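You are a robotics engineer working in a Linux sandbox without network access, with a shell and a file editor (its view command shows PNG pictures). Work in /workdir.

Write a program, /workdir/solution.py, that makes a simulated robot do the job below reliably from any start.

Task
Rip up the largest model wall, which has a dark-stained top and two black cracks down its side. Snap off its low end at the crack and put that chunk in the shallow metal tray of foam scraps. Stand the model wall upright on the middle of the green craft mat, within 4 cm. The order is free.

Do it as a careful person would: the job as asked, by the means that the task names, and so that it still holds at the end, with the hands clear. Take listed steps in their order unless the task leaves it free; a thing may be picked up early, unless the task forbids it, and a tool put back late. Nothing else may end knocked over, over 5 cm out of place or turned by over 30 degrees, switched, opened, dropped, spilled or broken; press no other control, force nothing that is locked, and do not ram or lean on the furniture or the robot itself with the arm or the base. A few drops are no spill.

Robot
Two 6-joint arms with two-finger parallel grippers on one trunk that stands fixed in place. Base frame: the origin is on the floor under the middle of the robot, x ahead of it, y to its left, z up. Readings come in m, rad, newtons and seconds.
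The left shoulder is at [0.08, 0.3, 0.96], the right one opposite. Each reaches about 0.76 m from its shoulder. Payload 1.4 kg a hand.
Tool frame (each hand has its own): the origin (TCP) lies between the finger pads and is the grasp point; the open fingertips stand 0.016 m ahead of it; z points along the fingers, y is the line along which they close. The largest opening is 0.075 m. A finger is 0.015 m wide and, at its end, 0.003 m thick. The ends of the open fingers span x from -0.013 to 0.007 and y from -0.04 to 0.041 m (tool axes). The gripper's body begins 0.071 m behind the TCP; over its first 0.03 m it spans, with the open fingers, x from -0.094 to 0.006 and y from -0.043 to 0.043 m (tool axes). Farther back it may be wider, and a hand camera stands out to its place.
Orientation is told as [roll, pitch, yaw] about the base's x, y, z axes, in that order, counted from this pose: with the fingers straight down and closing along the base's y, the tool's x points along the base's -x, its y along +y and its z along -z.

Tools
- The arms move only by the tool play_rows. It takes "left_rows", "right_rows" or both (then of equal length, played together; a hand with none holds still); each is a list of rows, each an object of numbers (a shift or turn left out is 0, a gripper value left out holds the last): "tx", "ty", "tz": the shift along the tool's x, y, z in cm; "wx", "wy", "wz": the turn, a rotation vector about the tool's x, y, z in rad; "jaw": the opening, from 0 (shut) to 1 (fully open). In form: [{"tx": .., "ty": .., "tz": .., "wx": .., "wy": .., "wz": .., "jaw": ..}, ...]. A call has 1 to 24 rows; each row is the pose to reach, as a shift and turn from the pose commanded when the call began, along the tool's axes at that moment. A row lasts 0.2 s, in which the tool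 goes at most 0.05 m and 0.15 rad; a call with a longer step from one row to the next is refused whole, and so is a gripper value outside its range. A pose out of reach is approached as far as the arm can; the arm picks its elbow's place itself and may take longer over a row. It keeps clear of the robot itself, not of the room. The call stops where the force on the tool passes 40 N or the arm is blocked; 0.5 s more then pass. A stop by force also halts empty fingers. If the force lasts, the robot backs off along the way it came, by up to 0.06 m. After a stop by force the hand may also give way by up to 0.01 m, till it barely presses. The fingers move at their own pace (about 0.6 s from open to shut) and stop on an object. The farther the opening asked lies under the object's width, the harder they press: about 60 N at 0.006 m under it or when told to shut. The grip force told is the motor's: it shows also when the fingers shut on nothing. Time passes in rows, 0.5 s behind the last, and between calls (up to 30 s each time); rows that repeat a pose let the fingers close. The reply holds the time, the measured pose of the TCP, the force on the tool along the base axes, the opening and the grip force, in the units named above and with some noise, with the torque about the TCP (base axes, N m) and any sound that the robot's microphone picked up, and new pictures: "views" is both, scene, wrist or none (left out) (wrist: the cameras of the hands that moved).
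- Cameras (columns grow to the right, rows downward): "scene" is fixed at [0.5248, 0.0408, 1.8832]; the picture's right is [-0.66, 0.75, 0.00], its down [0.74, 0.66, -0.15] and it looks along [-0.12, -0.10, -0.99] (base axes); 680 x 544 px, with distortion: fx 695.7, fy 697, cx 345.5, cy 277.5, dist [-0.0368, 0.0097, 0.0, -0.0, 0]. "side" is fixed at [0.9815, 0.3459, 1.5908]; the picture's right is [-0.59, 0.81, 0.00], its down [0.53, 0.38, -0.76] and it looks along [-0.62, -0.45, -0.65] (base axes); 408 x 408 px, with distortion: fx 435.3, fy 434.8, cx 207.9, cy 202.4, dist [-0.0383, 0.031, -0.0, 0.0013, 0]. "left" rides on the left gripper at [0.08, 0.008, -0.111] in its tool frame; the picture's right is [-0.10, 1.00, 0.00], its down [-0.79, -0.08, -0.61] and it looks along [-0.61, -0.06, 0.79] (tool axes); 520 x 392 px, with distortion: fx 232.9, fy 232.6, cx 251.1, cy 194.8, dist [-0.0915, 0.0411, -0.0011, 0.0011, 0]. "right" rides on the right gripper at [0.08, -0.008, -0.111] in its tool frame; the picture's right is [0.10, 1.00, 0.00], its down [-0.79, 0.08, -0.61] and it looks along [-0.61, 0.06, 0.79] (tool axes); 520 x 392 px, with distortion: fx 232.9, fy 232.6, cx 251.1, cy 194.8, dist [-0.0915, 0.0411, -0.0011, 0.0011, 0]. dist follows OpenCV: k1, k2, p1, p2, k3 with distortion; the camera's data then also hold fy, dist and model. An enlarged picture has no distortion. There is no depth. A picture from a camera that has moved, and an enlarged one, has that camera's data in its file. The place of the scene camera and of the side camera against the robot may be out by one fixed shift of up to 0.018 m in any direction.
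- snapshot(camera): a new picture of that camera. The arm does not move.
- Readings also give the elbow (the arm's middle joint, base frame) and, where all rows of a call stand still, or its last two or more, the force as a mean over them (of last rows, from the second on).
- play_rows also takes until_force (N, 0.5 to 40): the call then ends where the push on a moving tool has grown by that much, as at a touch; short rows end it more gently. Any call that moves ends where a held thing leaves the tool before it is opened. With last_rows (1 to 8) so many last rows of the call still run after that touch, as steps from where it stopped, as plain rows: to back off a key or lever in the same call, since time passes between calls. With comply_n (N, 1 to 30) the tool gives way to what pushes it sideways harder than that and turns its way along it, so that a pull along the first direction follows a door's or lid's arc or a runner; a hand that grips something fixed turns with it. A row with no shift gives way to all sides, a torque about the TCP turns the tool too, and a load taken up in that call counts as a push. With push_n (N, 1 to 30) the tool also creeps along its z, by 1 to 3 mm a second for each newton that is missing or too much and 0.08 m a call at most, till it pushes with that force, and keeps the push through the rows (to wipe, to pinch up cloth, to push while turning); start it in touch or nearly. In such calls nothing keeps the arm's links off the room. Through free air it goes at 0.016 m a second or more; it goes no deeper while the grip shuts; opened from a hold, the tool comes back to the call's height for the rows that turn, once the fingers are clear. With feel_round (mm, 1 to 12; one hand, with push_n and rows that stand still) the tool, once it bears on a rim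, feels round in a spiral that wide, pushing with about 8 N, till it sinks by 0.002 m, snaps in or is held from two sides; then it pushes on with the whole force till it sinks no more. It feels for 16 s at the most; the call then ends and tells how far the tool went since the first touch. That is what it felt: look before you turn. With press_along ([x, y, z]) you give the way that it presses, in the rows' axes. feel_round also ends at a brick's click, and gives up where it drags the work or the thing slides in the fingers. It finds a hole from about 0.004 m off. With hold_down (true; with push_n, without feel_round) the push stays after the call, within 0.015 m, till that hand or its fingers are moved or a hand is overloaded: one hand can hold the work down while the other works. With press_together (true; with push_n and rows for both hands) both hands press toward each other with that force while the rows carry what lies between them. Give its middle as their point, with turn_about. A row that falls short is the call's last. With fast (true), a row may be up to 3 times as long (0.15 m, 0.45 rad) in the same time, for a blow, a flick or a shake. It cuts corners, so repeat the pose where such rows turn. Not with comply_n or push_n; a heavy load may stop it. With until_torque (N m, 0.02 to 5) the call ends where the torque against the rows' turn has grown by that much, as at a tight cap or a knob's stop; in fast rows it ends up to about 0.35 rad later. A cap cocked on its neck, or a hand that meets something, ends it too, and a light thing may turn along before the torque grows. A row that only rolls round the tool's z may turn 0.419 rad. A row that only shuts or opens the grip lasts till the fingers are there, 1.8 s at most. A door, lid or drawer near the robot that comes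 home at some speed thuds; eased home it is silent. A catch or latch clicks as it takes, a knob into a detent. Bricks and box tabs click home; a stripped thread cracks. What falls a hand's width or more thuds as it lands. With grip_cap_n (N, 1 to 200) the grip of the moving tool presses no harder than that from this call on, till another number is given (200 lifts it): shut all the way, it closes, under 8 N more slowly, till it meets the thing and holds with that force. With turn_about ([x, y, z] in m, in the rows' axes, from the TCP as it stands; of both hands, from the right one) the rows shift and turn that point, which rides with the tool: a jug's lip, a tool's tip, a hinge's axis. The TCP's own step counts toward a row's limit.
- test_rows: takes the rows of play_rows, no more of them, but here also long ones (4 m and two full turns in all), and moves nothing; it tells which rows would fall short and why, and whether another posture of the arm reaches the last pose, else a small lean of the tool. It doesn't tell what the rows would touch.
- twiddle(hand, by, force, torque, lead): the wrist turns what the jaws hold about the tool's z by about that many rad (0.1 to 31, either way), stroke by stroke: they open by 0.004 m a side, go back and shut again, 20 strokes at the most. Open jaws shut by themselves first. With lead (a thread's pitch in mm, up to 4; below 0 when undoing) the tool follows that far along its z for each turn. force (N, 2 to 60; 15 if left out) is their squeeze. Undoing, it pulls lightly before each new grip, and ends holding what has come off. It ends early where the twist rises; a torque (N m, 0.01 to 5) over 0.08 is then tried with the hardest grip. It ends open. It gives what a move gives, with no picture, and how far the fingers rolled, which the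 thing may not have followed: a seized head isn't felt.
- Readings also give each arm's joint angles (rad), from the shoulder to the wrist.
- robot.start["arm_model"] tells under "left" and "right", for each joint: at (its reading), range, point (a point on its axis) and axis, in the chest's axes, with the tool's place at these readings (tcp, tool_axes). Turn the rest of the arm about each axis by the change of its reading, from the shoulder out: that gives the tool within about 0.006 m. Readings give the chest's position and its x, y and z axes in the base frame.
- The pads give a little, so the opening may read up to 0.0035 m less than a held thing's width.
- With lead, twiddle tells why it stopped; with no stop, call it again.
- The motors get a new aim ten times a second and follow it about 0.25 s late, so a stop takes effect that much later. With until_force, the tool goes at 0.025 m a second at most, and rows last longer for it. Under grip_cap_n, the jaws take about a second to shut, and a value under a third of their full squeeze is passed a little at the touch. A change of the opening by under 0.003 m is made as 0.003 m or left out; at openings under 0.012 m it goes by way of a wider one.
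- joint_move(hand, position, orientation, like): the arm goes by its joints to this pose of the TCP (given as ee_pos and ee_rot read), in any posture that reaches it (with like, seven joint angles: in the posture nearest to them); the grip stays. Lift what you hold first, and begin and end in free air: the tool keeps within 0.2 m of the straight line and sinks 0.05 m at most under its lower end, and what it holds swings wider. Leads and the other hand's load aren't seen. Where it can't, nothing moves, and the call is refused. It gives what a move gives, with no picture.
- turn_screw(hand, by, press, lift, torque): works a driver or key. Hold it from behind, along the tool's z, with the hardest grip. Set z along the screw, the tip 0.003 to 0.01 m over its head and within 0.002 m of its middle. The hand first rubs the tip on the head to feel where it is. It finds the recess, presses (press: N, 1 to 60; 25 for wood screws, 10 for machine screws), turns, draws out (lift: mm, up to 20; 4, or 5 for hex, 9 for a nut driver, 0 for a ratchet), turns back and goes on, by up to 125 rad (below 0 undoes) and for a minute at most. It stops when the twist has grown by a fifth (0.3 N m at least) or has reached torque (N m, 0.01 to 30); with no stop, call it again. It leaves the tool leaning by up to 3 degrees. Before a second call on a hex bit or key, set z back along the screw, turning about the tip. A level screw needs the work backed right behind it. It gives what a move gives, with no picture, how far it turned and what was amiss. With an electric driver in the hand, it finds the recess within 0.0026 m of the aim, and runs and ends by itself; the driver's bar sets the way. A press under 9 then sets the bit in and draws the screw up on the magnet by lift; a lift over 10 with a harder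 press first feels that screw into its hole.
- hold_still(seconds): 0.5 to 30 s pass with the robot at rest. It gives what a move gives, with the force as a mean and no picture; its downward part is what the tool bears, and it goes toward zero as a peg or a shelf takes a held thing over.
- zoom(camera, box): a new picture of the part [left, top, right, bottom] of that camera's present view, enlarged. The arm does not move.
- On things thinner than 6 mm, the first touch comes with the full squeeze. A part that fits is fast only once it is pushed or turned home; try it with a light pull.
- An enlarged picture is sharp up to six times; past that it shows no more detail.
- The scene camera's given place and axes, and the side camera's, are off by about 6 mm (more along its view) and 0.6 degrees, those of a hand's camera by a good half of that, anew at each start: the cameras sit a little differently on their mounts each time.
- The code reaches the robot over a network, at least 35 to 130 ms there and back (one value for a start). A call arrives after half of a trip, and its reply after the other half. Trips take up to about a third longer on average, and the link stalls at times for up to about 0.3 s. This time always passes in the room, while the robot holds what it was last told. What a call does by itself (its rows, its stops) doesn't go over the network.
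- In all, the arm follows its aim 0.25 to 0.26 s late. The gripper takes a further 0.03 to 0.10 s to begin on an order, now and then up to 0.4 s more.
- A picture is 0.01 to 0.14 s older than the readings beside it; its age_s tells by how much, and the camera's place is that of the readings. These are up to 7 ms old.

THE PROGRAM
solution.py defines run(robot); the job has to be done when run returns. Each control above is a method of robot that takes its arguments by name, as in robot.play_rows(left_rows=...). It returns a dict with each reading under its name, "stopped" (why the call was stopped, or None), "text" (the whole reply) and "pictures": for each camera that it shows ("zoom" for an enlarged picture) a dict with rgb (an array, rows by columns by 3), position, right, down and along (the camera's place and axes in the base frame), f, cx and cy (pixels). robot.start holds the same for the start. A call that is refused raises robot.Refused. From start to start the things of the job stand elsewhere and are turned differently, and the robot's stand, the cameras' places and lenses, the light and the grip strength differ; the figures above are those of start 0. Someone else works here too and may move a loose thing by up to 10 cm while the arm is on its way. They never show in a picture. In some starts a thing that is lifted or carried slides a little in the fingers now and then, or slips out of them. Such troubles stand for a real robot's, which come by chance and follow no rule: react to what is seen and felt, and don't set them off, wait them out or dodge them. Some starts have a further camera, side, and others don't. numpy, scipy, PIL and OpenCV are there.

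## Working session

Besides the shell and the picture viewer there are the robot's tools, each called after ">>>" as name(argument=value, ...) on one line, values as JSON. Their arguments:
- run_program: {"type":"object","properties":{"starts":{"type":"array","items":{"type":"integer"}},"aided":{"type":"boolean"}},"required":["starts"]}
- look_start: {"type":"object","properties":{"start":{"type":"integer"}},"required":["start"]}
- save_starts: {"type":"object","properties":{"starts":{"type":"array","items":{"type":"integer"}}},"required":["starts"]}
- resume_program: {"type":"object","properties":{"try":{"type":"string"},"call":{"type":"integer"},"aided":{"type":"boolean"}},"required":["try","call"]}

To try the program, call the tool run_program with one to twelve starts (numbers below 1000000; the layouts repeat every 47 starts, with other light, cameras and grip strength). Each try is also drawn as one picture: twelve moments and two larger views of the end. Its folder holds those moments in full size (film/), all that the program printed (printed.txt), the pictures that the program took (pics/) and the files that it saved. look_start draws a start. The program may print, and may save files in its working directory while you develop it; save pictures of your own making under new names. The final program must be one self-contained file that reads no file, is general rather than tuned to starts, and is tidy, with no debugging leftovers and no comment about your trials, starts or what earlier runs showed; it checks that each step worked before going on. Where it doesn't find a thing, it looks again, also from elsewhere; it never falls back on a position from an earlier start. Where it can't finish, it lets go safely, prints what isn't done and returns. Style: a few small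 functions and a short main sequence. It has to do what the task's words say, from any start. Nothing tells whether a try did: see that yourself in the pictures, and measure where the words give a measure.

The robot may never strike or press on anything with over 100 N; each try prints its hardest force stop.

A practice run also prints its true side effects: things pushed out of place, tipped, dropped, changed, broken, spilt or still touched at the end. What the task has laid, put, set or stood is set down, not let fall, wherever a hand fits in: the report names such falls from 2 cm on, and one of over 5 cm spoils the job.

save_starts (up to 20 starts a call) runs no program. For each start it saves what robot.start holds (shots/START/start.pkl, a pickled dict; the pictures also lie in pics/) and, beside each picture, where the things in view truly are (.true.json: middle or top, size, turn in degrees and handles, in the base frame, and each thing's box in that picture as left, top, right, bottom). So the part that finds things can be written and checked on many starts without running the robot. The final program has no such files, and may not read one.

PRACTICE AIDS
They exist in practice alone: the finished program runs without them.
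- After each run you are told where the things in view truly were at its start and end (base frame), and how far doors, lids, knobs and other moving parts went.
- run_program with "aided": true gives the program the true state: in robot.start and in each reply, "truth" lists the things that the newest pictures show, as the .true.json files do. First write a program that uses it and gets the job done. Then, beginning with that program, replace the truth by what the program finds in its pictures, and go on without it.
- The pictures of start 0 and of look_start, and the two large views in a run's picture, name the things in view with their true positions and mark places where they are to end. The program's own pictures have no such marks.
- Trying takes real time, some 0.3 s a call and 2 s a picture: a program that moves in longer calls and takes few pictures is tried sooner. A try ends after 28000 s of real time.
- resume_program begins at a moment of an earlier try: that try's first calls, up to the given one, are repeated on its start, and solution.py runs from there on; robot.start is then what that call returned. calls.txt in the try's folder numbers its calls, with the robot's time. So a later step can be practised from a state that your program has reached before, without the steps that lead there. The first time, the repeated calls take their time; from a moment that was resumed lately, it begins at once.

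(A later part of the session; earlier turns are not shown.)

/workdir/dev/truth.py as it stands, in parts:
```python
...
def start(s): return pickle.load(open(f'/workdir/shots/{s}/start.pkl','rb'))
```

>>> run_program(starts=[1,11,7,17], aided=true)

```text
start 1: the program ran to its end; ended at 291 s after 203 calls; force stops 0; side effects: none; picture: runs/011_start1/film.png
truly, at the start (base frame, m): cracked wall end middle [0.592, -0.066, 0.88], turned -105.0 degrees; scrap tray middle [0.488, 0.176, 0.871], turned 7.0 degrees; model wall middle [0.575, -0.128, 0.895], turned -105.0 degrees; middle of the craft mat top [0.612, -0.204, 0.863], turned 90.0 degrees; red paint brush middle [0.409, -0.182, 0.867], turned 91.0 degrees; black paint bottle middle [0.45, 0.3, 0.909], turned 65.0 degrees; lid middle [0.45, 0.3, 0.953], turned 65.0 degrees; white paint bottle middle [0.458, 0.358, 0.909], turned 77.0 degrees; lid middle [0.458, 0.358, 0.953], turned 77.0 degrees; grey paint bottle middle [0.45, 0.416, 0.909], turned 89.0 degrees; foam offcut middle [0.452, 0.181, 0.869], turned -82.0 degrees; dryer speed switch middle [0.537, -0.426, 0.91], slid to 0.0 (shut 0.0, open 0.02); lid middle [0.45, 0.416, 0.953], turned 89.0 degrees; foam offcut middle [0.461, 0.153, 0.869], turned -83.0 degrees; umber paint bottle middle [0.458, 0.474, 0.909], turned 101.0 degrees; craft mat middle [0.612, -0.204, 0.861], turned 90.0 degrees
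truly, at the end (base frame, m): cracked wall end middle [0.482, -0.036, 0.88], turned -86.0 degrees; scrap tray middle [0.488, 0.176, 0.871], turned 7.0 degrees; model wall middle [0.613, -0.187, 0.895], turned 179.0 degrees; middle of the craft mat top [0.612, -0.204, 0.863], turned 90.0 degrees; lid middle [0.458, 0.358, 0.953], turned 77.0 degrees; lid middle [0.45, 0.3, 0.953], turned 65.0 degrees; lid middle [0.45, 0.416, 0.953], turned 89.0 degrees; white paint bottle middle [0.458, 0.358, 0.909], turned 77.0 degrees; black paint bottle middle [0.45, 0.3, 0.909], turned 65.0 degrees; grey paint bottle middle [0.45, 0.416, 0.909], turned 89.0 degrees; umber paint bottle middle [0.458, 0.474, 0.909], turned 101.0 degrees; dryer heat switch middle [0.531, -0.374, 0.902], slid to 0.01 (shut 0.0, open 0.02); red paint brush middle [0.409, -0.182, 0.867], turned 91.0 degrees; dryer speed switch middle [0.537, -0.426, 0.91], slid to 0.0 (shut 0.0, open 0.02); foam offcut middle [0.452, 0.181, 0.869], turned -82.0 degrees; foam offcut middle [0.461, 0.153, 0.869], turned -83.0 degrees
truly, parts that move: dryer speed switch slides from 0 (shut) to 20 (open) mm: 0 at the start, 0 to 0 on the way, 0 at the end; dryer heat switch slides from 0 (shut) to 20 (open) mm: 10 at the start, 10 to 10 on the way, 10 at the end
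stopped: stopped in row 2 (left hand): the held thing left the tool; the commanded pose is now the measured one
   sink [ 0.3  0.1 -1.1] [1.1, -0.8, 3.2]
mat 0.53 [ 600 -210  863] [ 0  0 98]
wall 0.96 [ 476 -113  863] [  0   0 -89]
plan right [ 0 30  0  0]
  right eye 0.91 [485 -95 861] [  0   3 -89]
  right eye 0.87 [486 -95 861] [  1   4 -90]
  grip 0.0363 [-0.3  0.2 -0.2] offset [10.4 18.1 -2.8]
   sink [ 0.1 -0.2 -0.1] [4.9, 0.9, 3.6]
wall 0.92 [ 470 -110  863] [  1   0 -88]
  right eye 0.90 [481 -90 865] [  2   3 -88]
  right eye 0.89 [480 -92 865] [  2   3 -88]
  grip 0.0362 [ 0.4  0.4 -0.6] offset [10.5 18.3  1.8]
  left eye 0.67 [ 486 -138  876] [ 11  -5 -88]
  left eye 0.60 [ 483 -119  881] [ 12  -5 -87]
      rel [-81   4  72] [-1 -1 -1]
  left eye 0.54 [ 483 -135  885] [ 14  -9 -89]
Trouble: the wall is not where it was
   sink [ 0.1  0.5 -0.4] [3.0, -1.2, 3.8]
mat 0.53 [ 600 -210  863] [ 0  0 98]
wall 0.94 [ 472 -110  863] [  1   0 -88]
plan right [ 0 30  0  0]
  right eye 0.89 [480 -90 860] [  1   4 -88]
  right eye 0.87 [482 -91 860] [  2   4 -89]
  grip 0.0363 [-0.9  0.6 -0.4] offset [ 9.9 19.2 -3.6]
   sink [0.  0.1 0.1] [7.0, 0.7, 4.9]
wall 0.88 [ 466 -113  863] [  1  -1 -88]
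  right eye 0.89 [477 -92 865] [  1   3 -88]
  right eye 0.89 [478 -93 865] [  2   4 -88]
  grip 0.0362 [-0.5  2.  -0.1] offset [11.2 19.9  1.3]
  left eye 0.64 [ 482 -127  879] [ 10  -4 -87]
  left eye 0.58 [ 480 -121  881] [ 11  -5 -86]
Trouble: the wall is not where it was
   sink [ 0.1  0.1 -0.4] [0.8, -0.8, 4.7]
mat 0.53 [ 600 -210  863] [ 0  0 98]
wall 0.91 [ 469 -112  863] [  1   0 -88]
  right eye 0.90 [480 -91 865] [  2   3 -88]
  right eye 0.89 [480 -95 865] [  2   3 -88]
  grip 0.0362 [-0.5  1.6 -1.7] offset [10.9 17.   2.1]
  left eye 0.62 [ 486 -152  873] [ 11  -6 -91]
  left eye 0.33 [ 504 -166  877] [ 22 -12 -75]
Trouble: the wall is not where it was
   sink [-0.1  0.5 -0.5] [2.0, -1.0, 3.9]
Not done: snap the low end off the wall
Trouble: there is no chunk in the hand
Trouble: there is no chunk in the hand
Trouble: there is no chunk in the hand
Trouble: there is no chunk in the hand
Not done: put the chunk in the tray
wall 0.94 [ 471 -110  863] [  0   0 -89]
plan right [ 0 30  0  0]
  right eye 0.89 [480 -92 861] [  1   3 -89]
  right eye 0.87 [480 -90 859] [  1   4 -90]
  grip 0.0364 [ 0.8  0.8 -0.6] offset [ 9.2 20.3 -4. ]
   sink [  1.    0.  -12.4] [4.3, 1.1, 4.6]
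   sink [ 0.2 -0.1  0. ] [3.7, 2.0, 4.5]
wall 0.96 [ 606 -199  863] [   0    1 -180]

start 11: the program ran to its end; ended at 124 s after 85 calls; force stops 0; side effects: none; picture: runs/011_start11/film.png
truly, at the start (base frame, m): cracked wall end middle [0.597, -0.09, 0.88], turned -60.0 degrees; scrap tray middle [0.546, 0.197, 0.871], turned -178.0 degrees; model wall middle [0.629, -0.146, 0.895], turned -60.0 degrees; middle of the craft mat top [0.612, -0.204, 0.863], turned 90.0 degrees; red paint brush middle [0.409, -0.182, 0.867], turned 91.0 degrees; black paint bottle middle [0.45, 0.3, 0.909], turned 65.0 degrees; lid middle [0.45, 0.3, 0.953], turned 65.0 degrees; white paint bottle middle [0.458, 0.358, 0.909], turned 77.0 degrees; lid middle [0.458, 0.358, 0.953], turned 77.0 degrees; grey paint bottle middle [0.45, 0.416, 0.909], turned 89.0 degrees; dryer speed switch middle [0.537, -0.426, 0.91], slid to 0.0 (shut 0.0, open 0.02); lid middle [0.45, 0.416, 0.953], turned 89.0 degrees; foam offcut middle [0.506, 0.207, 0.869], turned 92.0 degrees; umber paint bottle middle [0.458, 0.474, 0.909], turned 101.0 degrees; craft mat middle [0.612, -0.204, 0.861], turned 90.0 degrees; lid middle [0.458, 0.474, 0.953], turned 101.0 degrees
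truly, at the end (base frame, m): cracked wall end middle [0.547, 0.19, 0.881], turned 0.0 degrees; scrap tray middle [0.546, 0.197, 0.871], turned -178.0 degrees; model wall middle [0.612, -0.18, 0.895], turned 178.0 degrees; middle of the craft mat top [0.612, -0.204, 0.863], turned 90.0 degrees; lid middle [0.458, 0.358, 0.953], turned 77.0 degrees; lid middle [0.45, 0.3, 0.953], turned 65.0 degrees; lid middle [0.45, 0.416, 0.953], turned 89.0 degrees; white paint bottle middle [0.458, 0.358, 0.909], turned 77.0 degrees; black paint bottle middle [0.45, 0.3, 0.909], turned 65.0 degrees; grey paint bottle middle [0.45, 0.416, 0.909], turned 89.0 degrees; dryer heat switch middle [0.531, -0.374, 0.902], slid to 0.01 (shut 0.0, open 0.02); red paint brush middle [0.409, -0.182, 0.867], turned 91.0 degrees; dryer speed switch middle [0.537, -0.426, 0.91], slid to 0.0 (shut 0.0, open 0.02); foam offcut middle [0.506, 0.207, 0.869], turned 92.0 degrees; small model wall middle [0.57, 0.33, 0.889], turned -84.0 degrees; hair dryer middle [0.587, -0.419, 0.9], turned 6.0 degrees
truly, parts that move: dryer speed switch slides from 0 (shut) to 20 (open) mm: 0 at the start, 0 to 0 on the way, 0 at the end; dryer heat switch slides from 0 (shut) to 20 (open) mm: 10 at the start, 10 to 10 on the way, 10 at the end
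mat 0.61 [ 620 -180  863] [ 0  0 96]
wall 0.96 [ 641 -126  863] [  0   0 -60]
plan right [ 0 15 30  0]
   cal right 0.63 [-1.25  4.5  -0.75]
  right eye 0.89 [ 635 -139  863] [  2   1 -58]
   cal right 0.56 [-1.    4.75 -1.25]
  right eye 0.89 [ 635 -142  864] [  1   1 -58]
  grip 0.0366 [ 0.6 -0.1 -1.4] offset [ -5.9 -15.6   1.4]
   sink [ 0.6  0.3 -4.8] [3.9, 1.9, 4.2]
   sink [ 0.1 -0.2  0. ] [5.9, 1.8, 4.2]
wall 0.96 [480 -84 863] [  0   0 -90]
  right eye 0.89 [475 -92 866] [  3   3 -89]
  right eye 0.88 [475 -93 865] [  4   3 -89]
  grip 0.0363 [ 1.2 -0.3  1.4] offset [-5.3 -9.3  2.4]
   cal left 0.78 [ 2.75  0.75 -6.25]
  left eye 0.82 [ 479 -113  871] [ 10  -1 -89]
   cal left 0.81 [ 2.75  1.25 -6.25]
  left eye 0.81 [ 478 -114  873] [ 10  -2 -89]
      rel [-100    2   77] [ 0  0 -1]
  left eye 0.78 [ 476 -114  874] [ 10  -2 -89]
      rel [-89   2  48] [0 1 0]
  left eye 0.78 [ 472 -117  875] [  9  -3 -91]
      rel [-85  -1  34] [1 1 2]
  left eye 0.79 [ 468 -115  874] [  8  -3 -93]
      rel [-76   2  22] [1 0 2]
  bend 5 0.0363 0.0363 0.05 2.0
  bend 10 0.0363 0.0363 0.3 6.0
  bend 15 0.0363 0.0363 0.11 11.0
  pulled 0.0363 0.0256
tray 0.75 [558 218 881] [0 0 4]
tray goal [546 218 890] [180  25 180]
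  tray eye 0.61 [559 189 868] [0 0 1]
   sink [ 0.3  0.  -0.2] [2.6, -1.3, 5.3]
wall 0.97 [486 -84 863] [  0   0 -91]
plan right [ 0 30  0  0]
  right eye 0.89 [480 -92 861] [  2   3 -89]
  right eye 0.88 [479 -91 861] [  2   4 -89]
  grip 0.0363 [ 0.8 -1.9 -0.1] offset [-6.9 -7.5 -2.5]
   sink [ 0.1 -0.2  0.1] [3.3, 0.8, 5.8]
wall 0.96 [ 623 -161  863] [  0   0 178]

start 7: the program ran to its end; ended at 333 s after 306 calls; force stops 0; side effects: none; picture: runs/011_start7/film.png
truly, at the start (base frame, m): cracked wall end middle [0.607, -0.113, 0.88], turned -168.0 degrees; scrap tray middle [0.585, 0.242, 0.871], turned 6.0 degrees; model wall middle [0.544, -0.125, 0.895], turned -168.0 degrees; middle of the craft mat top [0.662, -0.154, 0.863], turned 90.0 degrees; dryer heat switch middle [0.581, -0.324, 0.902], slid to 0.01 (shut 0.0, open 0.02); red paint brush middle [0.459, -0.132, 0.867], turned 91.0 degrees; black paint bottle middle [0.5, 0.35, 0.909], turned 65.0 degrees; lid middle [0.5, 0.35, 0.953], turned 65.0 degrees; white paint bottle middle [0.508, 0.408, 0.909], turned 77.0 degrees; lid middle [0.508, 0.408, 0.953], turned 77.0 degrees; foam offcut middle [0.549, 0.248, 0.869], turned -84.0 degrees; grey paint bottle middle [0.5, 0.466, 0.909], turned 89.0 degrees; hair dryer middle [0.637, -0.369, 0.9], turned 6.0 degrees; lid middle [0.5, 0.466, 0.953], turned 89.0 degrees; foam offcut middle [0.557, 0.219, 0.869], turned -84.0 degrees; umber paint bottle middle [0.508, 0.524, 0.909], turned 101.0 degrees
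truly, at the end (base frame, m): cracked wall end middle [0.518, 0.022, 0.88], turned -88.0 degrees; scrap tray middle [0.585, 0.242, 0.871], turned 6.0 degrees; model wall middle [0.521, -0.042, 0.895], turned -87.0 degrees; middle of the craft mat top [0.662, -0.154, 0.863], turned 90.0 degrees; lid middle [0.5, 0.35, 0.953], turned 65.0 degrees; lid middle [0.508, 0.408, 0.953], turned 77.0 degrees; lid middle [0.5, 0.466, 0.953], turned 89.0 degrees; black paint bottle middle [0.5, 0.35, 0.909], turned 65.0 degrees; white paint bottle middle [0.508, 0.408, 0.909], turned 77.0 degrees; grey paint bottle middle [0.5, 0.466, 0.909], turned 89.0 degrees; lid middle [0.508, 0.524, 0.953], turned 101.0 degrees; dryer heat switch middle [0.581, -0.324, 0.902], slid to 0.01 (shut 0.0, open 0.02); dryer speed switch middle [0.587, -0.376, 0.91], slid to 0.0 (shut 0.0, open 0.02); umber paint bottle middle [0.508, 0.524, 0.909], turned 101.0 degrees; red paint brush middle [0.459, -0.132, 0.867], turned 91.0 degrees; lid middle [0.5, 0.582, 0.953], turned 113.0 degrees
truly, parts that move: dryer heat switch slides from 0 (shut) to 20 (open) mm: 10 at the start, 10 to 10 on the way, 10 at the end; dryer speed switch slides from 0 (shut) to 20 (open) mm: 0 at the start, 0 to 0 on the way, 0 at the end
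[1 1 2]
  bend 5 0.0364 0.0364 0.64 0.0
  bend 10 0.0364 0.0364 0.96 1.0
  bend 15 0.0367 0.0364 1.6 1.0
  bend 20 0.0367 0.0367 2.04 1.0
  bend 25 0.0371 0.0371 2.38 1.0
  bend 30 0.0382 0.0374 2.55 2.0
  left eye 0.79 [513 -39 868] [ -4  -4 -91]
      rel [-73   0  18] [ 0 -2  1]
  left eye 0.80 [513 -40 869] [ -5  -4 -91]
      rel [-82   0  20] [0 0 0]
  left eye 0.78 [512 -42 869] [ -4  -5 -91]
      rel [-81   1  22] [0 1 0]
  bend 5 0.0364 0.0364 0.62 0.0
  bend 10 0.0364 0.0364 1.15 1.0
  bend 15 0.0364 0.0364 1.45 1.0
  bend 20 0.0364 0.0364 1.77 2.0
  bend 25 0.0364 0.0367 2.15 2.0
   !! left [-0.002 -0.001 -0.003] [1.2, -0.8, 0.8] ['stopped in row 2 (left hand): the held thing left the tool; the commanded pose is now the measured one']
Trouble: the left arm was stopped: stopped in row 2 (left hand): the held thing left the tool; the commanded pose is now the measured one
   sink [ 0.1  0.1 -1.4] [2.8, -0.7, 3.0]
   !! right [ 0.009 -0.003 -0.028] [2.8, 0.5, -1.4] []
Not done: snap the low end off the wall
Trouble: there is no chunk in the hand
   !! right [ 0.009 -0.003 -0.028] [3.1, 0.3, 2.2] []
Trouble: there is no chunk in the hand
   !! right [ 0.009 -0.003 -0.028] [2.9, 0.4, 2.3] []
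Trouble: there is no chunk in the hand
   !! right [ 0.009 -0.003 -0.028] [2.2, 0.0, 1.4] []
Trouble: there is no chunk in the hand
   !! right [ 0.009 -0.003 -0.028] [2.5, -0.1, 0.7] []
Not done: put the chunk in the tray
wall 0.97 [538 -30 863] [  0   0 -87]
plan right [ 0 55  0  0]
  right eye 0.77 [540 -36 873] [  5  -3 -86]
  right eye 0.45 [547 -75 874] [  5 -11 -85]
Trouble: the wall is not where it was
   !! right [ 0.006 -0.003 -0.031] [-1.3, 1.2, -3.8] []
wall 0.97 [538 -30 863] [  0   0 -87]
plan right [ 0 55  0  0]
  right eye 0.79 [541 -34 873] [  6  -2 -87]
  right eye 0.55 [543 -52 876] [  5  -3 -87]
Trouble: the wall is not where it was
   !! right [ 0.008 -0.003 -0.03 ] [1.4, 0.5, -1.6] []
wall 0.97 [538 -30 863] [  0   0 -87]
plan right [ 0 55  0  0]
  right eye 0.77 [541 -37 873] [  6  -3 -87]
  right eye 0.58 [543 -52 875] [  6  -3 -87]
Trouble: the wall is not where it was
   !! right [ 0.006 -0.002 -0.032] [1.0, 0.7, -2.0] []
wall 0.97 [538 -30 863] [  0   0 -87]
plan right [ 0 55  0  0]
  right eye 0.77 [537 -54 877] [  1  -7 -84]
   !! right [ 0.006 -0.004 -0.029] [3.2, -0.1, 0.2] []
Trouble: the right arm does not get where it is sent
   !! right [ 0.006 -0.004 -0.029] [1.7, 1.1, 0.6] []
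Not done: stand the wall on the middle of the mat

start 17: the program ran to its end; ended at 158 s after 103 calls; force stops 0; side effects: none; picture: runs/011_start17/film.png
truly, at the start (base frame, m): cracked wall end middle [0.619, -0.153, 0.88], turned 10.0 degrees; scrap tray middle [0.593, 0.141, 0.871], turned 16.0 degrees; model wall middle [0.682, -0.142, 0.895], turned 10.0 degrees; middle of the craft mat top [0.662, -0.254, 0.863], turned 90.0 degrees; red paint brush middle [0.459, -0.232, 0.867], turned 91.0 degrees; black paint bottle middle [0.5, 0.25, 0.909], turned 65.0 degrees; white paint bottle middle [0.508, 0.308, 0.909], turned 77.0 degrees; grey paint bottle middle [0.5, 0.366, 0.909], turned 89.0 degrees; lid middle [0.5, 0.25, 0.953], turned 65.0 degrees; lid middle [0.508, 0.308, 0.953], turned 77.0 degrees; lid middle [0.5, 0.366, 0.953], turned 89.0 degrees; dryer heat switch middle [0.581, -0.424, 0.902], slid to 0.01 (shut 0.0, open 0.02); umber paint bottle middle [0.508, 0.424, 0.909], turned 101.0 degrees; lid middle [0.508, 0.424, 0.953], turned 101.0 degrees; dryer speed switch middle [0.587, -0.476, 0.91], slid to 0.0 (shut 0.0, open 0.02); ochre paint bottle middle [0.5, 0.482, 0.909], turned 113.0 degrees
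truly, at the end (base frame, m): cracked wall end middle [0.589, 0.135, 0.881], turned 9.0 degrees; scrap tray middle [0.594, 0.141, 0.871], turned 16.0 degrees; model wall middle [0.656, -0.239, 0.895], turned -178.0 degrees; middle of the craft mat top [0.662, -0.254, 0.863], turned 90.0 degrees; lid middle [0.5, 0.366, 0.953], turned 89.0 degrees; lid middle [0.508, 0.308, 0.953], turned 77.0 degrees; lid middle [0.508, 0.424, 0.953], turned 101.0 degrees; grey paint bottle middle [0.5, 0.366, 0.909], turned 89.0 degrees; lid middle [0.5, 0.25, 0.953], turned 65.0 degrees; white paint bottle middle [0.508, 0.308, 0.909], turned 77.0 degrees; umber paint bottle middle [0.508, 0.424, 0.909], turned 101.0 degrees; black paint bottle middle [0.5, 0.25, 0.909], turned 65.0 degrees; red paint brush middle [0.459, -0.232, 0.867], turned 91.0 degrees; ochre paint bottle middle [0.5, 0.482, 0.909], turned 113.0 degrees; dryer heat switch middle [0.581, -0.424, 0.902], slid to 0.01 (shut 0.0, open 0.02); dryer speed switch middle [0.587, -0.476, 0.91], slid to 0.0 (shut 0.0, open 0.02)
truly, parts that move: dryer heat switch slides from 0 (shut) to 20 (open) mm: 10 at the start, 10 to 10 on the way, 10 at the end; dryer speed switch slides from 0 (shut) to 20 (open) mm: 0 at the start, 0 to 0 on the way, 0 at the end
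mat 0.59 [ 665 -260  863] [ 0  0 96]
wall 0.97 [ 691 -153  863] [ 0  0 10]
plan right [180  55   0  30]
   cal right 0.75 [-9.25  1.5   5.5 ]
  right eye 0.90 [ 687 -137  858] [ 0 -1  8]
   cal right 0.71 [-8.75  1.5   5.  ]
  right eye 0.80 [ 685 -136  860] [ 1 -1  9]
  grip 0.0361 [1.8 1.1 1.5] offset [-6.4 16.6 -2.9]
   sink [-0.5 -0.9 -7.3] [0.8, 1.8, 3.1]
   sink [ 0.2 -0.5 -0.2] [1.8, 2.0, 3.4]
wall 0.97 [ 517 -152  863] [  0  -1 -57]
plan right [ 0 30 16  0]
  right eye 0.91 [ 506 -140  857] [ -2   1 -57]
  right eye 0.89 [ 505 -138  856] [ -1   1 -57]
  grip 0.0365 [2.3 0.3 0.3] offset [-12.   14.   -6.9]
   sink [ 0.3 -0.2 -3.5] [4.6, 1.3, 3.9]
wall 0.97 [ 520 -160  863] [  0  -1 -86]
  right eye 0.89 [ 510 -143  854] [  0   0 -88]
  right eye 0.90 [ 512 -142  855] [  1   0 -88]
  grip 0.0365 [ 1.  -1.  -2.3] offset [-7.5 18.  -8.8]
   cal left 0.88 [ 1.25 -2.5   2.5 ]
  left eye 0.88 [ 517 -155  877] [  9  -3 -82]
   cal left 0.90 [ 1.75 -2.25  2.25]
  left eye 0.87 [ 516 -154  879] [  9  -3 -82]
      rel [-97  -2  74] [0 1 0]
  left eye 0.84 [ 516 -154  878] [  9  -4 -82]
      rel [-89   0  52] [0 1 0]
  left eye 0.83 [ 516 -156  878] [  9  -4 -82]
      rel [-83   0  39] [0 1 0]
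  left eye 0.82 [ 513 -155  878] [  7  -4 -84]
      rel [-76   1  21] [2 0 2]
  bend 5 0.0361 0.0365 0.63 0.0
  bend 10 0.0361 0.0365 1.16 1.0
  bend 15 0.0365 0.0365 1.5 2.0
  bend 20 0.0365 0.0365 0.1 14.0
  pulled 0.0365 0.0244
tray 0.93 [603 132 881] [ 0  0 16]
tray goal [592 128 890] [-180   35 -160]
  tray eye 0.57 [598 135 884] [ 0  0 19]
   sink [  0.8  -0.8 -16.1] [1.5, -0.7, 1.7]
   sink [ 1.1 -0.2 -0.8] [6.4, -2.3, 4.0]
wall 0.98 [ 529 -160  863] [  0  -1 -89]
plan right [ 0 45  0  0]
  right eye 0.90 [ 518 -143  856] [  0   0 -91]
  right eye 0.89 [ 519 -144  857] [  1   0 -90]
  grip 0.0365 [ 1.5 -1.5 -1.5] offset [-9.9 16.5 -6. ]
   sink [ 1.6  0.2 -5.8] [0.5, 0.1, 2.1]
   sink [ 1.   0.1 -0.6] [2.0, 0.4, 5.2]
   !! right [-0.001 -0.001 -0.026] [-5.2, -0.4, -3.3] []
wall 0.96 [ 666 -253  863] [   0    0 -178]
```

```bash
cd /workdir && sed -n 1,42p runs/011_start1/printed.txt | cut -c1-150; echo; grep -n -E "bend|rel|Troub|grip|pulled" runs/011_start7/printed.txt | cut -c1-120 | head -90
```

```text
mat 0.54 [ 600 -210  863] [ 0  0 98]
wall 0.97 [ 568 -137  863] [   0    0 -104]
plan right [ 0 45  0  0]
   cal right 0.63 [-0.25  1.75 -1.25]
  right eye 0.88 [ 579 -118  864] [   1    3 -105]
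wall 0.97 [ 568 -137  863] [   0    0 -104]
   cal right 0.66 [-0.25  1.5  -1.5 ]
  right eye 0.87 [ 578 -120  864] [   1    3 -105]
  right eye 0.88 [ 578 -120  865] [   1    3 -105]
  grip 0.0363 [-0.5 -0.7 -2.6] offset [10.8 17.   1.4]
   sink [ 0.3  0.7 -5. ] [4.2, -0.3, 3.2]
   sink [ 0.1  0.1 -0.1] [5.5, -0.4, 4.7]
wall 0.97 [ 457 -109  863] [  0   0 -88]
  right eye 0.90 [470 -88 865] [  2   3 -89]
  right eye 0.90 [469 -95 866] [  2   2 -88]
  grip 0.0362 [ 2.1  1.  -0.5] offset [11.6 13.7  2.6]
   cal left 0.87 [-4.5   1.75 -2.5 ]
  left eye 0.88 [ 476 -111  882] [ 13  -3 -87]
   cal left 0.87 [-5.    1.   -1.75]
  left eye 0.86 [ 477 -109  883] [ 13  -3 -87]
      rel [-98   1  77] [0 0 0]
  left eye 0.82 [ 474 -111  883] [ 13  -4 -87]
      rel [-90   1  51] [0 1 0]
  left eye 0.81 [ 473 -110  883] [ 12  -5 -88]
      rel [-81   1  39] [1 1 1]
  left eye 0.81 [ 470 -108  882] [ 11  -4 -91]
      rel [-75   0  23] [2 0 3]
  left eye 0.79 [ 471 -109  882] [ 11  -5 -90]
      rel [-80   0  22] [ 0  0 -1]
  left eye 0.80 [ 470 -108  882] [ 11  -4 -91]
      rel [-77   1  21] [1 0 0]
  bend 5 0.0362 0.0362 0.64 1.0
  bend 10 0.036 0.0363 0.95 1.0
  bend 15 0.0361 0.0364 1.2 1.0
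  bend 20 0.0363 0.0364 0.97 1.0
   !! left [-0.001 -0.002  0.002] [0.8, -1.4, 1.1] ['stopped in row 2 (left hand): the held thing left the tool; the commanded pose is now the measure
Trouble: the left arm was stopped: stopped in row 2 (left hand): the held thing left the tool; the commanded pose is now the measured one
   sink [ 0.3  0.1 -1.1] [1.1, -0.8, 3.2]
mat 0.53 [ 600 -210  863] [ 0  0 98]
wall 0.96 [ 476 -113  863] [  0   0 -89]
plan right [ 0 30  0  0]
  right eye 0.91 [485 -95 861] [  0   3 -89]

6:Trouble: the wall is not where it was
16:  grip 0.0364 [-0.2 -0.2 -1.3] offset [-13.7   1.1  19.4]
21:  grip 0.0364 [0.3 1.1 2.2] offset [-7.6  8.4  8.3]
25:      rel [-100   -1   77] [ 0  0 -1]
27:      rel [-88  -2  55] [1 0 1]
29:      rel [-84  -1  37] [0 1 0]
31:      rel [-78  -1  21] [1 0 2]
32:  bend 5 0.0364 0.0364 0.61 1.0
33:  bend 10 0.0364 0.0364 1.09 1.0
34:  bend 15 0.0367 0.0364 1.61 1.0
35:  bend 20 0.0371 0.0364 1.92 1.0
36:  bend 25 0.0371 0.0367 2.38 2.0
37:  bend 30 0.0382 0.0371 2.51 1.0
39:      rel [-80   0  21] [ 0  1 -1]
40:  bend 5 0.0364 0.0364 0.47 0.0
41:  bend 10 0.0364 0.0364 0.82 1.0
42:  bend 15 0.0364 0.0364 1.44 1.0
43:  bend 20 0.0367 0.0364 1.72 1.0
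44:  bend 25 0.0367 0.0367 2.14 2.0
45:  bend 30 0.0374 0.0367 2.48 1.0
47:      rel [-79  -3  18] [-1 -1  0]
49:      rel [-84  -1  21] [0 0 2]
50:  bend 5 0.0364 0.0364 0.57 0.0
51:  bend 10 0.0364 0.0364 1.17 1.0
52:  bend 15 0.0364 0.0364 1.35 2.0
53:  bend 20 0.0364 0.0364 1.52 2.0
55:Trouble: the left arm was stopped: stopped in row 2 (left hand): the held thing left the tool; the commanded pose is 
61:  grip 0.0367 [-0.3 -0.8 -1.7] offset [-2.1  6.   8.7]
64:      rel [-100   -5   76] [1 1 0]
66:      rel [-89  -2  50] [0 1 1]
68:      rel [-85  -1  36] [0 1 0]
70:      rel [-76  -2  20] [ 2 -1  4]
72:      rel [-75   0  20] [ 0  0 -2]
74:      rel [-78  -1  20] [0 0 1]
75:  bend 5 0.0364 0.0364 0.55 1.0
76:  bend 10 0.0364 0.0364 1.05 1.0
77:  bend 15 0.0364 0.0364 1.6 1.0
78:  bend 20 0.0367 0.0367 1.88 2.0
79:  bend 25 0.0371 0.0371 2.43 1.0
80:  bend 30 0.0382 0.0371 2.42 1.0
82:      rel [-70  -1  17] [ 0 -4  2]
84:      rel [-80   0  22] [-1  0 -2]
85:  bend 5 0.036 0.0364 0.61 1.0
86:  bend 10 0.036 0.0364 1.0 1.0
87:  bend 15 0.036 0.0364 1.34 1.0
88:  bend 20 0.0364 0.0364 1.64 2.0
89:  bend 25 0.0364 0.0364 1.75 2.0
91:Trouble: the left arm was stopped: stopped in row 2 (left hand): the held thing left the tool; the commanded pose is 
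97:  grip 0.0364 [-0.5 -0.5 -1.1] offset [-2.7  7.2  9.5]
100:      rel [-100   -4   78] [1 0 1]
102:      rel [-90  -2  50] [0 1 0]
104:      rel [-83  -2  36] [2 0 1]
106:      rel [-76  -1  21] [1 1 2]
107:  bend 5 0.0364 0.0364 0.64 0.0
108:  bend 10 0.0364 0.0364 0.96 1.0
109:  bend 15 0.0367 0.0364 1.6 1.0
110:  bend 20 0.0367 0.0367 2.04 1.0
111:  bend 25 0.0371 0.0371 2.38 1.0
112:  bend 30 0.0382 0.0374 2.55 2.0
114:      rel [-73   0  18] [ 0 -2  1]
116:      rel [-82   0  20] [0 0 0]
118:      rel [-81   1  22] [0 1 0]
119:  bend 5 0.0364 0.0364 0.62 0.0
120:  bend 10 0.0364 0.0364 1.15 1.0
121:  bend 15 0.0364 0.0364 1.45 1.0
122:  bend 20 0.0364 0.0364 1.77 2.0
123:  bend 25 0.0364 0.0367 2.15 2.0
125:Trouble: the left arm was stopped: stopped in row 2 (left hand): the held thing left the tool; the commanded pose is
129:Trouble: there is no chunk in the hand
131:Trouble: there is no chunk in the hand
133:Trouble: there is no chunk in the hand
135:Trouble: there is no chunk in the hand
142:Trouble: the wall is not where it was
148:Trouble: the wall is not where it was
154:Trouble: the wall is not where it was
160:Trouble: the right arm does not get where it is sent
```

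```bash
cd /workdir && awk '{printf "%s:%s:%s ", $1,$2,substr($4,1,4)}' runs/011_start7/calls.txt | cut -c1-2200; ls runs/011_start7/pics | head -50 | tr '\n' ' '
```

```text
1:2.0:play 2:3.3:play 3:5.1:play 4:6.5:play 5:6.5:snap 6:7.3:snap 7:7.4:snap 8:7.5:snap 9:12.6:play 10:12.7:snap 11:14.3:play 12:15.1:play 13:16.0:play 14:18.4:play 15:18.4:snap 16:19.2:snap 17:20.1:snap 18:21.0:snap 19:26.1:play 20:26.1:snap 21:27.2:play 22:29.6:play 23:29.7:snap 24:32.9:play 25:33.0:snap 26:34.0:play 27:34.1:snap 28:35.5:play 29:36.3:play 30:37.9:play 31:42.9:play 32:44.6:play 33:45.6:play 34:47.0:play 35:51.0:play 36:51.1:snap 37:56.0:play 38:56.0:snap 39:57.3:play 40:57.3:snap 41:59.0:play 42:59.7:play 43:60.5:play 44:62.1:play 45:66.6:play 46:66.6:snap 47:69.2:play 48:69.2:snap 49:70.4:play 50:71.2:play 51:71.3:snap 52:72.3:play 53:73.1:play 54:73.8:play 55:73.9:snap 56:74.7:play 57:75.5:play 58:75.5:snap 59:77.0:play 60:78.0:play 61:78.1:snap 62:79.0:play 63:79.1:snap 64:80.0:play 65:80.1:snap 66:81.1:play 67:81.1:snap 68:82.1:play 69:82.1:snap 70:83.1:play 71:83.1:snap 72:85.9:play 73:86.9:play 74:87.8:play 75:88.6:play 76:88.6:snap 77:90.2:play 78:91.1:play 79:91.2:snap 80:92.2:play 81:92.2:snap 82:93.2:play 83:93.3:snap 84:94.2:play 85:94.3:snap 86:95.2:play 87:95.3:snap 88:96.2:play 89:96.3:snap 90:99.1:play 91:100.0:play 92:100.9:play 93:101.6:play 94:102.4:play 95:102.4:snap 96:103.4:play 97:104.1:play 98:104.2:snap 99:105.2:play 100:106.2:play 101:106.2:snap 102:107.2:play 103:107.4:snap 104:108.4:play 105:108.4:snap 106:109.4:play 107:109.4:snap 108:110.7:play 109:111.8:play 110:113.6:play 111:114.5:play 112:116.5:play 113:119.7:play 114:121.2:play 115:125.4:play 116:125.4:snap 117:126.2:snap 118:126.2:snap 119:126.3:snap 120:131.1:play 121:131.2:snap 122:132.2:play 123:132.3:snap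 124:133.9:play 125:134.7:play 126:135.4:play 127:137.1:play 128:141.6:play 129:141.7:snap 130:143.1:play 131:143.2:snap 132:144.4:play 133:145.1:play 134:145.2:snap 135:146.2:play 136:147.2:play 137:147.9:play 138:148.7:play 139:149.4:play 140:149.5:snap 141:150.5:play 142:151.3:play 143:151.3:snap 144:152.2:play 145:152.9:play 146:153.0:snap 147:154.0:play 148:154.8:play 149:154.8:snap 150:156.3:play 151:157.4:play 152:157.4:snap 153:158.4:play 154:158.5:snap 155:159.5:play 156:159.6:snap 157:160.6:play 158:160.6:snap 159:161.6:play 160:161.6:snap 161:16
000_left.json 000_left.png 000_right.json 000_right.png 000_scene.json 000_scene.png 000_side.json 000_side.png 006_scene.json 006_scene.png 007_right.json 007_right.png 008_left.json 008_left.png 009_scene.json 009_scene.png 012_right.json 012_right.png 018_scene.json 018_scene.png 019_right.json 019_right.png 020_left.json 020_left.png 021_scene.json 021_scene.png 024_right.json 024_right.png 027_scene.json 027_scene.png 029_right.json 029_right.png 031_right.json 031_right.png 043_scene.json 043_scene.png 045_right.json 045_right.png 048_right.json 048_right.png 055_left.json 055_left.png 057_left.json 057_left.png 060_left.json 060_left.png 065_left.json 065_left.png 068_left.json 068_left.png 
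```

```bash
cd /workdir && cat > dev/exp4.py <<'E'
import numpy as np, cv2
from scipy.spatial.transform import Rotation
deg=np.radians
def rot(v): return cv2.Rodrigues(np.array(v,float))[0]
def frame(R,p):
    T=np.eye(4); T[:3,:3],T[:3,3]=R,p; return T
P=frame(rot([0,-deg(45),0])@np.diag([-1.,1,-1]),[-.0775,0,.021])
class X:
    def __init__(s,robot): s.r=robot; s.aim=P.copy()
    def to(s,shift,turn,tag):
        c=np.array([-.062,0,.018]); R=rot(deg(np.array(turn,float)))
        G=frame(R,c-R@c+np.array(shift)/1e3)@P
        D=np.linalg.inv(s.aim)@G; w=Rotation.from_matrix(D[:3,:3]).as_rotvec(); t=D[:3,3]
        n=int(max(np.linalg.norm(w)/.06,np.linalg.norm(t)/.01))+1
        rows=[dict(zip(("tx","ty","tz","wx","wy","wz"),(np.r_[100*t,w]*k/n).tolist())) for k in range(1,n+1)]
        r=s.r.play_rows(left_rows=rows); s.aim=G
        if r['stopped']: print('STOP',r['stopped'][:70]); return True
        if tag:
            tr={t['name']:t for t in s.r.snapshot(camera='left')['truth']}; a,b=tr['model wall'],tr['cracked wall end']
            W=rot([0,0,deg(a['yaw'])]).T
            f=W@(np.array(r['left_force'])-r['right_force'])/2; m=W@np.array(r['left_moment'])
            d=np.linalg.norm(np.array(a['centre'])-b['centre'])
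            print(tag,'F',f.round(0),'M',m.round(2),'op',r['left_gripper_width'],'yaw',b['yaw']-a['yaw'],'tilt',a['tilt'],b['tilt'],'d %.1f'%(d*1e3),[l[:60] for l in r['text'].splitlines() if not l.startswith(('left','right','chest','time'))] or '')
            return abs(b['yaw']-a['yaw'])>5 or abs(a['tilt']-b['tilt'])>5 or d>.07
def run(robot):
    x=X(robot); Z=(0,0,0)
    for name,sh,tu in TESTS:
        for k in (.5,1):
            if x.to(np.array(sh)*k,np.array(tu)*k,'%s %.1f'%(name,k)): print('BROKE'); return
        x.to(Z,Z,'')
Z=(0,0,0)
TESTS=[('pitch+',Z,(0,14,0)),('pitch-',Z,(0,-14,0)),('roll+',Z,(16,0,0)),('roll-',Z,(-16,0,0)),('yaw-',Z,(0,0,-18)),('up',(0,0,40),Z),('side',(0,40,0),Z),('pull',(-80,0,0),Z)]
E
cp dev/exp4.py solution.py
```

```text
(no output)
```

>>> resume_program(try="011_start7", call=77, aided=true)

```text
start 7: the program ran to its end; ended at 124 s after 40 calls; force stops 0; side effects: wall is still touched; wall/end is still touched; picture: runs/012_start7/film.png
truly, at the start (base frame, m): cracked wall end middle [0.607, -0.113, 0.88], turned -168.0 degrees; scrap tray middle [0.585, 0.242, 0.871], turned 6.0 degrees; model wall middle [0.544, -0.125, 0.895], turned -168.0 degrees; middle of the craft mat top [0.662, -0.154, 0.863], turned 90.0 degrees; dryer heat switch middle [0.581, -0.324, 0.902], slid to 0.01 (shut 0.0, open 0.02); red paint brush middle [0.459, -0.132, 0.867], turned 91.0 degrees; black paint bottle middle [0.5, 0.35, 0.909], turned 65.0 degrees; lid middle [0.5, 0.35, 0.953], turned 65.0 degrees; white paint bottle middle [0.508, 0.408, 0.909], turned 77.0 degrees; lid middle [0.508, 0.408, 0.953], turned 77.0 degrees; foam offcut middle [0.549, 0.248, 0.869], turned -84.0 degrees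; grey paint bottle middle [0.5, 0.466, 0.909], turned 89.0 degrees; hair dryer middle [0.637, -0.369, 0.9], turned 6.0 degrees; lid middle [0.5, 0.466, 0.953], turned 89.0 degrees; foam offcut middle [0.557, 0.219, 0.869], turned -84.0 degrees; umber paint bottle middle [0.508, 0.524, 0.909], turned 101.0 degrees
truly, at the end (base frame, m): cracked wall end middle [0.499, 0.021, 0.885], turned -88.0 degrees; scrap tray middle [0.586, 0.242, 0.871], turned 6.0 degrees; model wall middle [0.501, -0.044, 0.898], turned -88.0 degrees; middle of the craft mat top [0.662, -0.154, 0.863], turned 90.0 degrees; long palette middle [0.543, 0.084, 0.864], turned 90.0 degrees; red paint brush middle [0.459, -0.132, 0.867], turned 91.0 degrees; square palette middle [0.598, 0.012, 0.864], turned 90.0 degrees; foam offcut middle [0.48, 0.132, 0.861], turned 140.0 degrees; rinse tin middle [0.678, 0.065, 0.901], turned 90.0 degrees; craft mat middle [0.662, -0.154, 0.861], turned 90.0 degrees; foam offcut middle [0.557, 0.22, 0.869], turned -84.0 degrees; foam offcut middle [0.549, 0.249, 0.869], turned -84.0 degrees; foam offcut middle [0.626, 0.235, 0.869], turned -84.0 degrees; dryer heat switch middle [0.581, -0.324, 0.902], slid to 0.01 (shut 0.0, open 0.02); blue mop brush middle [0.786, -0.11, 0.868], turned 94.0 degrees; black paint bottle middle [0.5, 0.35, 0.909], turned 65.0 degrees
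truly, parts that move: dryer heat switch slides from 0 (shut) to 20 (open) mm: 10 at the start, 10 to 10 on the way, 10 at the end
pitch+ 0.5 F [-2. -2. -0.] M [ 0.27 -0.36 -0.02] op 0.0364 yaw 0.0 tilt 1 1 d 65.5 
pitch+ 1.0 F [-4. -4.  0.] M [ 0.22 -0.74 -0.14] op 0.0364 yaw -1.0 tilt 6 6 d 66.5 
pitch- 0.5 F [1. 6. 1.] M [0.31 0.63 0.23] op 0.0364 yaw -1.0 tilt 1 1 d 66.7 
pitch- 1.0 F [1. 2. 3.] M [0.28 2.59 0.18] op 0.036 yaw 0.0 tilt 1 1 d 65.7 
roll+ 0.5 F [0. 4. 1.] M [-0.61 -0.22  0.2 ] op 0.0364 yaw 0.0 tilt 3 3 d 65.8 
roll+ 1.0 F [0. 7. 1.] M [-1.56  0.22  0.16] op 0.0364 yaw 0.0 tilt 6 7 d 66.0 
roll- 0.5 F [-1. -9. -0.] M [1.32 0.13 0.14] op 0.0364 yaw 0.0 tilt 3 4 d 66.6 
roll- 1.0 F [ 0. -6.  0.] M [1.75 0.34 0.05] op 0.0367 yaw 0.0 tilt 5 7 d 65.8 
yaw- 0.5 F [ 2. -4. -1.] M [-0.14  0.08  1.15] op 0.0364 yaw -1.0 tilt 2 2 d 65.8 
yaw- 1.0 F [ 3. -1. -0.] M [-0.23  0.23  1.92] op 0.0371 yaw -2.0 tilt 3 3 d 65.9 
up 0.5 F [-2. -5. -3.] M [ 0.43 -0.07 -0.47] op 0.0364 yaw 0.0 tilt 2 1 d 66.5 
up 1.0 F [-2. -4. -4.] M [ 0.49  0.01 -0.45] op 0.0364 yaw 0.0 tilt 4 4 d 65.8 
side 0.5 F [-4. -8. -0.] M [ 0.75 -0.1  -0.55] op 0.0364 yaw 1.0 tilt 2 1 d 65.7 
side 1.0 F [ -3. -11.  -0.] M [ 1.18 -0.21 -0.64] op 0.0364 yaw 0.0 tilt 3 1 d 66.0 
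pull 0.5 F [6. 4. 1.] M [0.19 0.47 0.4 ] op 0.0364 yaw 0.0 tilt 1 2 d 66.0 
pull 1.0 F [11.  7.  1.] M [0.16 0.5  1.01] op 0.0364 yaw -1.0 tilt 2 2 d 66.3
```

```bash
cd /workdir && ls runs/011_start11/pics/*left.png | tr '\n' ' '; ls runs/012_start7/pics | head -8; ls runs/011_start17/pics/*left.png | tr '\n' ' ';  ls runs/011_start1/pics/*left.png | tr '\n' ' '; ls runs/008_start1/pics/*.png | tr '\n' ' '
```

```text
runs/011_start11/pics/000_left.png runs/011_start11/pics/008_left.png runs/011_start11/pics/037_left.png runs/011_start11/pics/040_left.png runs/011_start11/pics/045_left.png runs/011_start11/pics/055_left.png runs/011_start11/pics/059_left.png runs/011_start11/pics/062_left.png runs/011_start11/pics/064_left.png runs/011_start11/pics/066_left.png runs/011_start11/pics/077_left.png 094_left.json
094_left.png
096_left.json
096_left.png
099_left.json
099_left.png
102_left.json
102_left.png
runs/011_start17/pics/000_left.png runs/011_start17/pics/008_left.png runs/011_start17/pics/056_left.png runs/011_start17/pics/060_left.png runs/011_start17/pics/064_left.png runs/011_start17/pics/075_left.png runs/011_start17/pics/078_left.png runs/011_start17/pics/082_left.png runs/011_start17/pics/084_left.png runs/011_start17/pics/086_left.png runs/011_start17/pics/088_left.png runs/011_start17/pics/098_left.png runs/011_start1/pics/000_left.png runs/011_start1/pics/008_left.png runs/011_start1/pics/043_left.png runs/011_start1/pics/046_left.png runs/011_start1/pics/050_left.png runs/011_start1/pics/060_left.png runs/011_start1/pics/063_left.png runs/011_start1/pics/067_left.png runs/011_start1/pics/071_left.png runs/011_start1/pics/075_left.png runs/011_start1/pics/077_left.png runs/011_start1/pics/079_left.png runs/011_start1/pics/081_left.png runs/011_start1/pics/095_left.png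 runs/011_start1/pics/125_left.png runs/011_start1/pics/128_left.png runs/011_start1/pics/130_left.png runs/011_start1/pics/142_left.png runs/011_start1/pics/170_left.png runs/011_start1/pics/173_left.png runs/011_start1/pics/185_left.png runs/011_start1/pics/197_left.png runs/011_start1/pics/199_left.png runs/008_start1/pics/000_left.png runs/008_start1/pics/000_right.png runs/008_start1/pics/000_scene.png runs/008_start1/pics/000_side.png runs/008_start1/pics/003_left.png runs/008_start1/pics/004_scene.png runs/008_start1/pics/005_scene.png runs/008_start1/pics/007_right.png runs/008_start1/pics/011_scene.png runs/008_start1/pics/013_scene.png runs/008_start1/pics/015_left.png runs/008_start1/pics/016_left.png runs/008_start1/pics/018_zoom.png runs/008_start1/pics/022_left.png runs/008_start1/pics/023_zoom.png runs/008_start1/pics/027_left.png runs/008_start1/pics/028_zoom.png runs/008_start1/pics/031_left.png runs/008_start1/pics/032_zoom.png runs/008_start1/pics/035_left.png runs/008_start1/pics/036_zoom.png runs/008_start1/pics/042_zoom.png runs/008_start1/pics/043_scene.png runs/008_start1/pics/044_zoom.png runs/008_start1/pics/045_zoom.png runs/008_start1/pics/047_scene.png runs/008_start1/pics/049_scene.png runs/008_start1/pics/051_scene.png runs/008_start1/pics/053_scene.png runs/008_start1/pics/055_scene.png runs/008_start1/pics/057_scene.png runs/008_start1/pics/058_left.png 
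```

```bash
cd /workdir && python3 - <<'E'
import cv2,numpy as np
fs=['011_start11/pics/037','011_start11/pics/045','011_start11/pics/059','011_start11/pics/062','011_start17/pics/078','011_start17/pics/082','011_start7/pics/068','012_start7/pics/094']
import os
ims=[]
for f in fs:
    p='runs/'+f+'_left.png'
    i=cv2.imread(p)[100:280,160:350]
    i=cv2.resize(i,None,fx=2,fy=2,interpolation=cv2.INTER_CUBIC)[::-1,::-1].copy()
    cv2.putText(i,f.replace('/pics/',' '),(4,16),0,0.55,(0,255,255),1); ims.append(i)
cv2.imwrite('dev/tmp.png',np.vstack([np.hstack(ims[:4]),np.hstack(ims[4:])]))
E
```

```text
(no output)
```

View /workdir/dev/tmp.png

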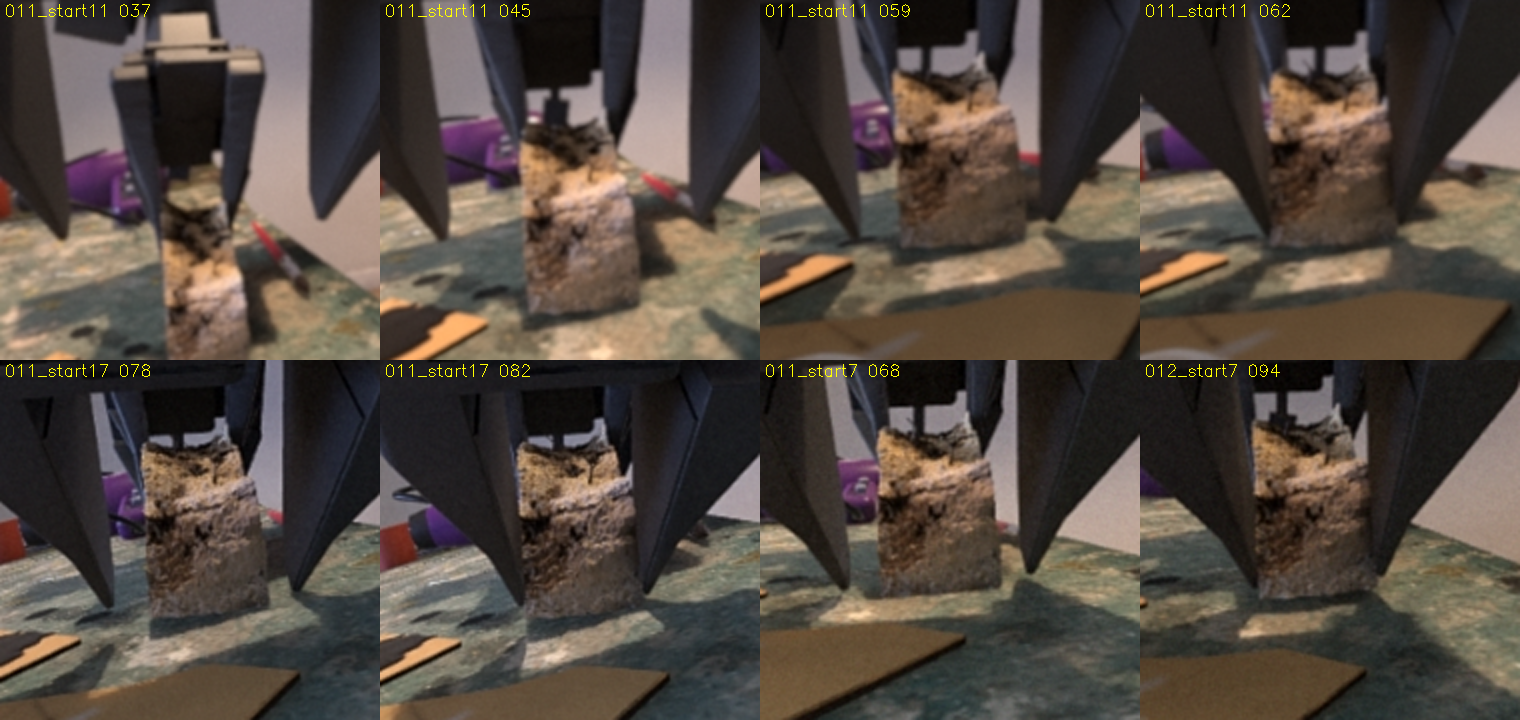

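```bash
cd /workdir && cat > dev/exp5.py <<'E'
exec(open('/workdir/dev/exp4.py').read()) if False else None
E
python3 - <<'E'
s=open('/workdir/dev/exp4.py').read()
s=s[:s.index('def run(robot)')]
s+='''
Z=(0,0,0)
def run(robot):
    x=X(robot); p0=np.array(robot.start['left_ee_pos'])
    def grip(j):
        r=robot.play_rows(left_rows=[{'jaw':j}]); return r
    def depth(r): return -(r['left_ee_pos'][1]-p0[1])*1e3
    def tries(c):
        grip(.7); x.to((c,0,0),Z,''); r=grip(0); print('cmd',c,'depth %.1f'%depth(r),r['left_gripper_width'],r['left_finger_force']); return r['left_gripper_width']>.03
    robot.zoom(camera='side',box=[100,100,260,260]); robot.snapshot(camera='scene')
    c=0
    while tries(c) and c>-40: c-=2
    while not tries(c) and c<10: c+=1.5
    for a in (6,12,18,24):
        if x.to((c,0,0),(0,0,a),'yaw %d'%a): print('BROKE'); break
'''
open('/workdir/solution.py','w').write(s)
E
```

```text
(no output)
```

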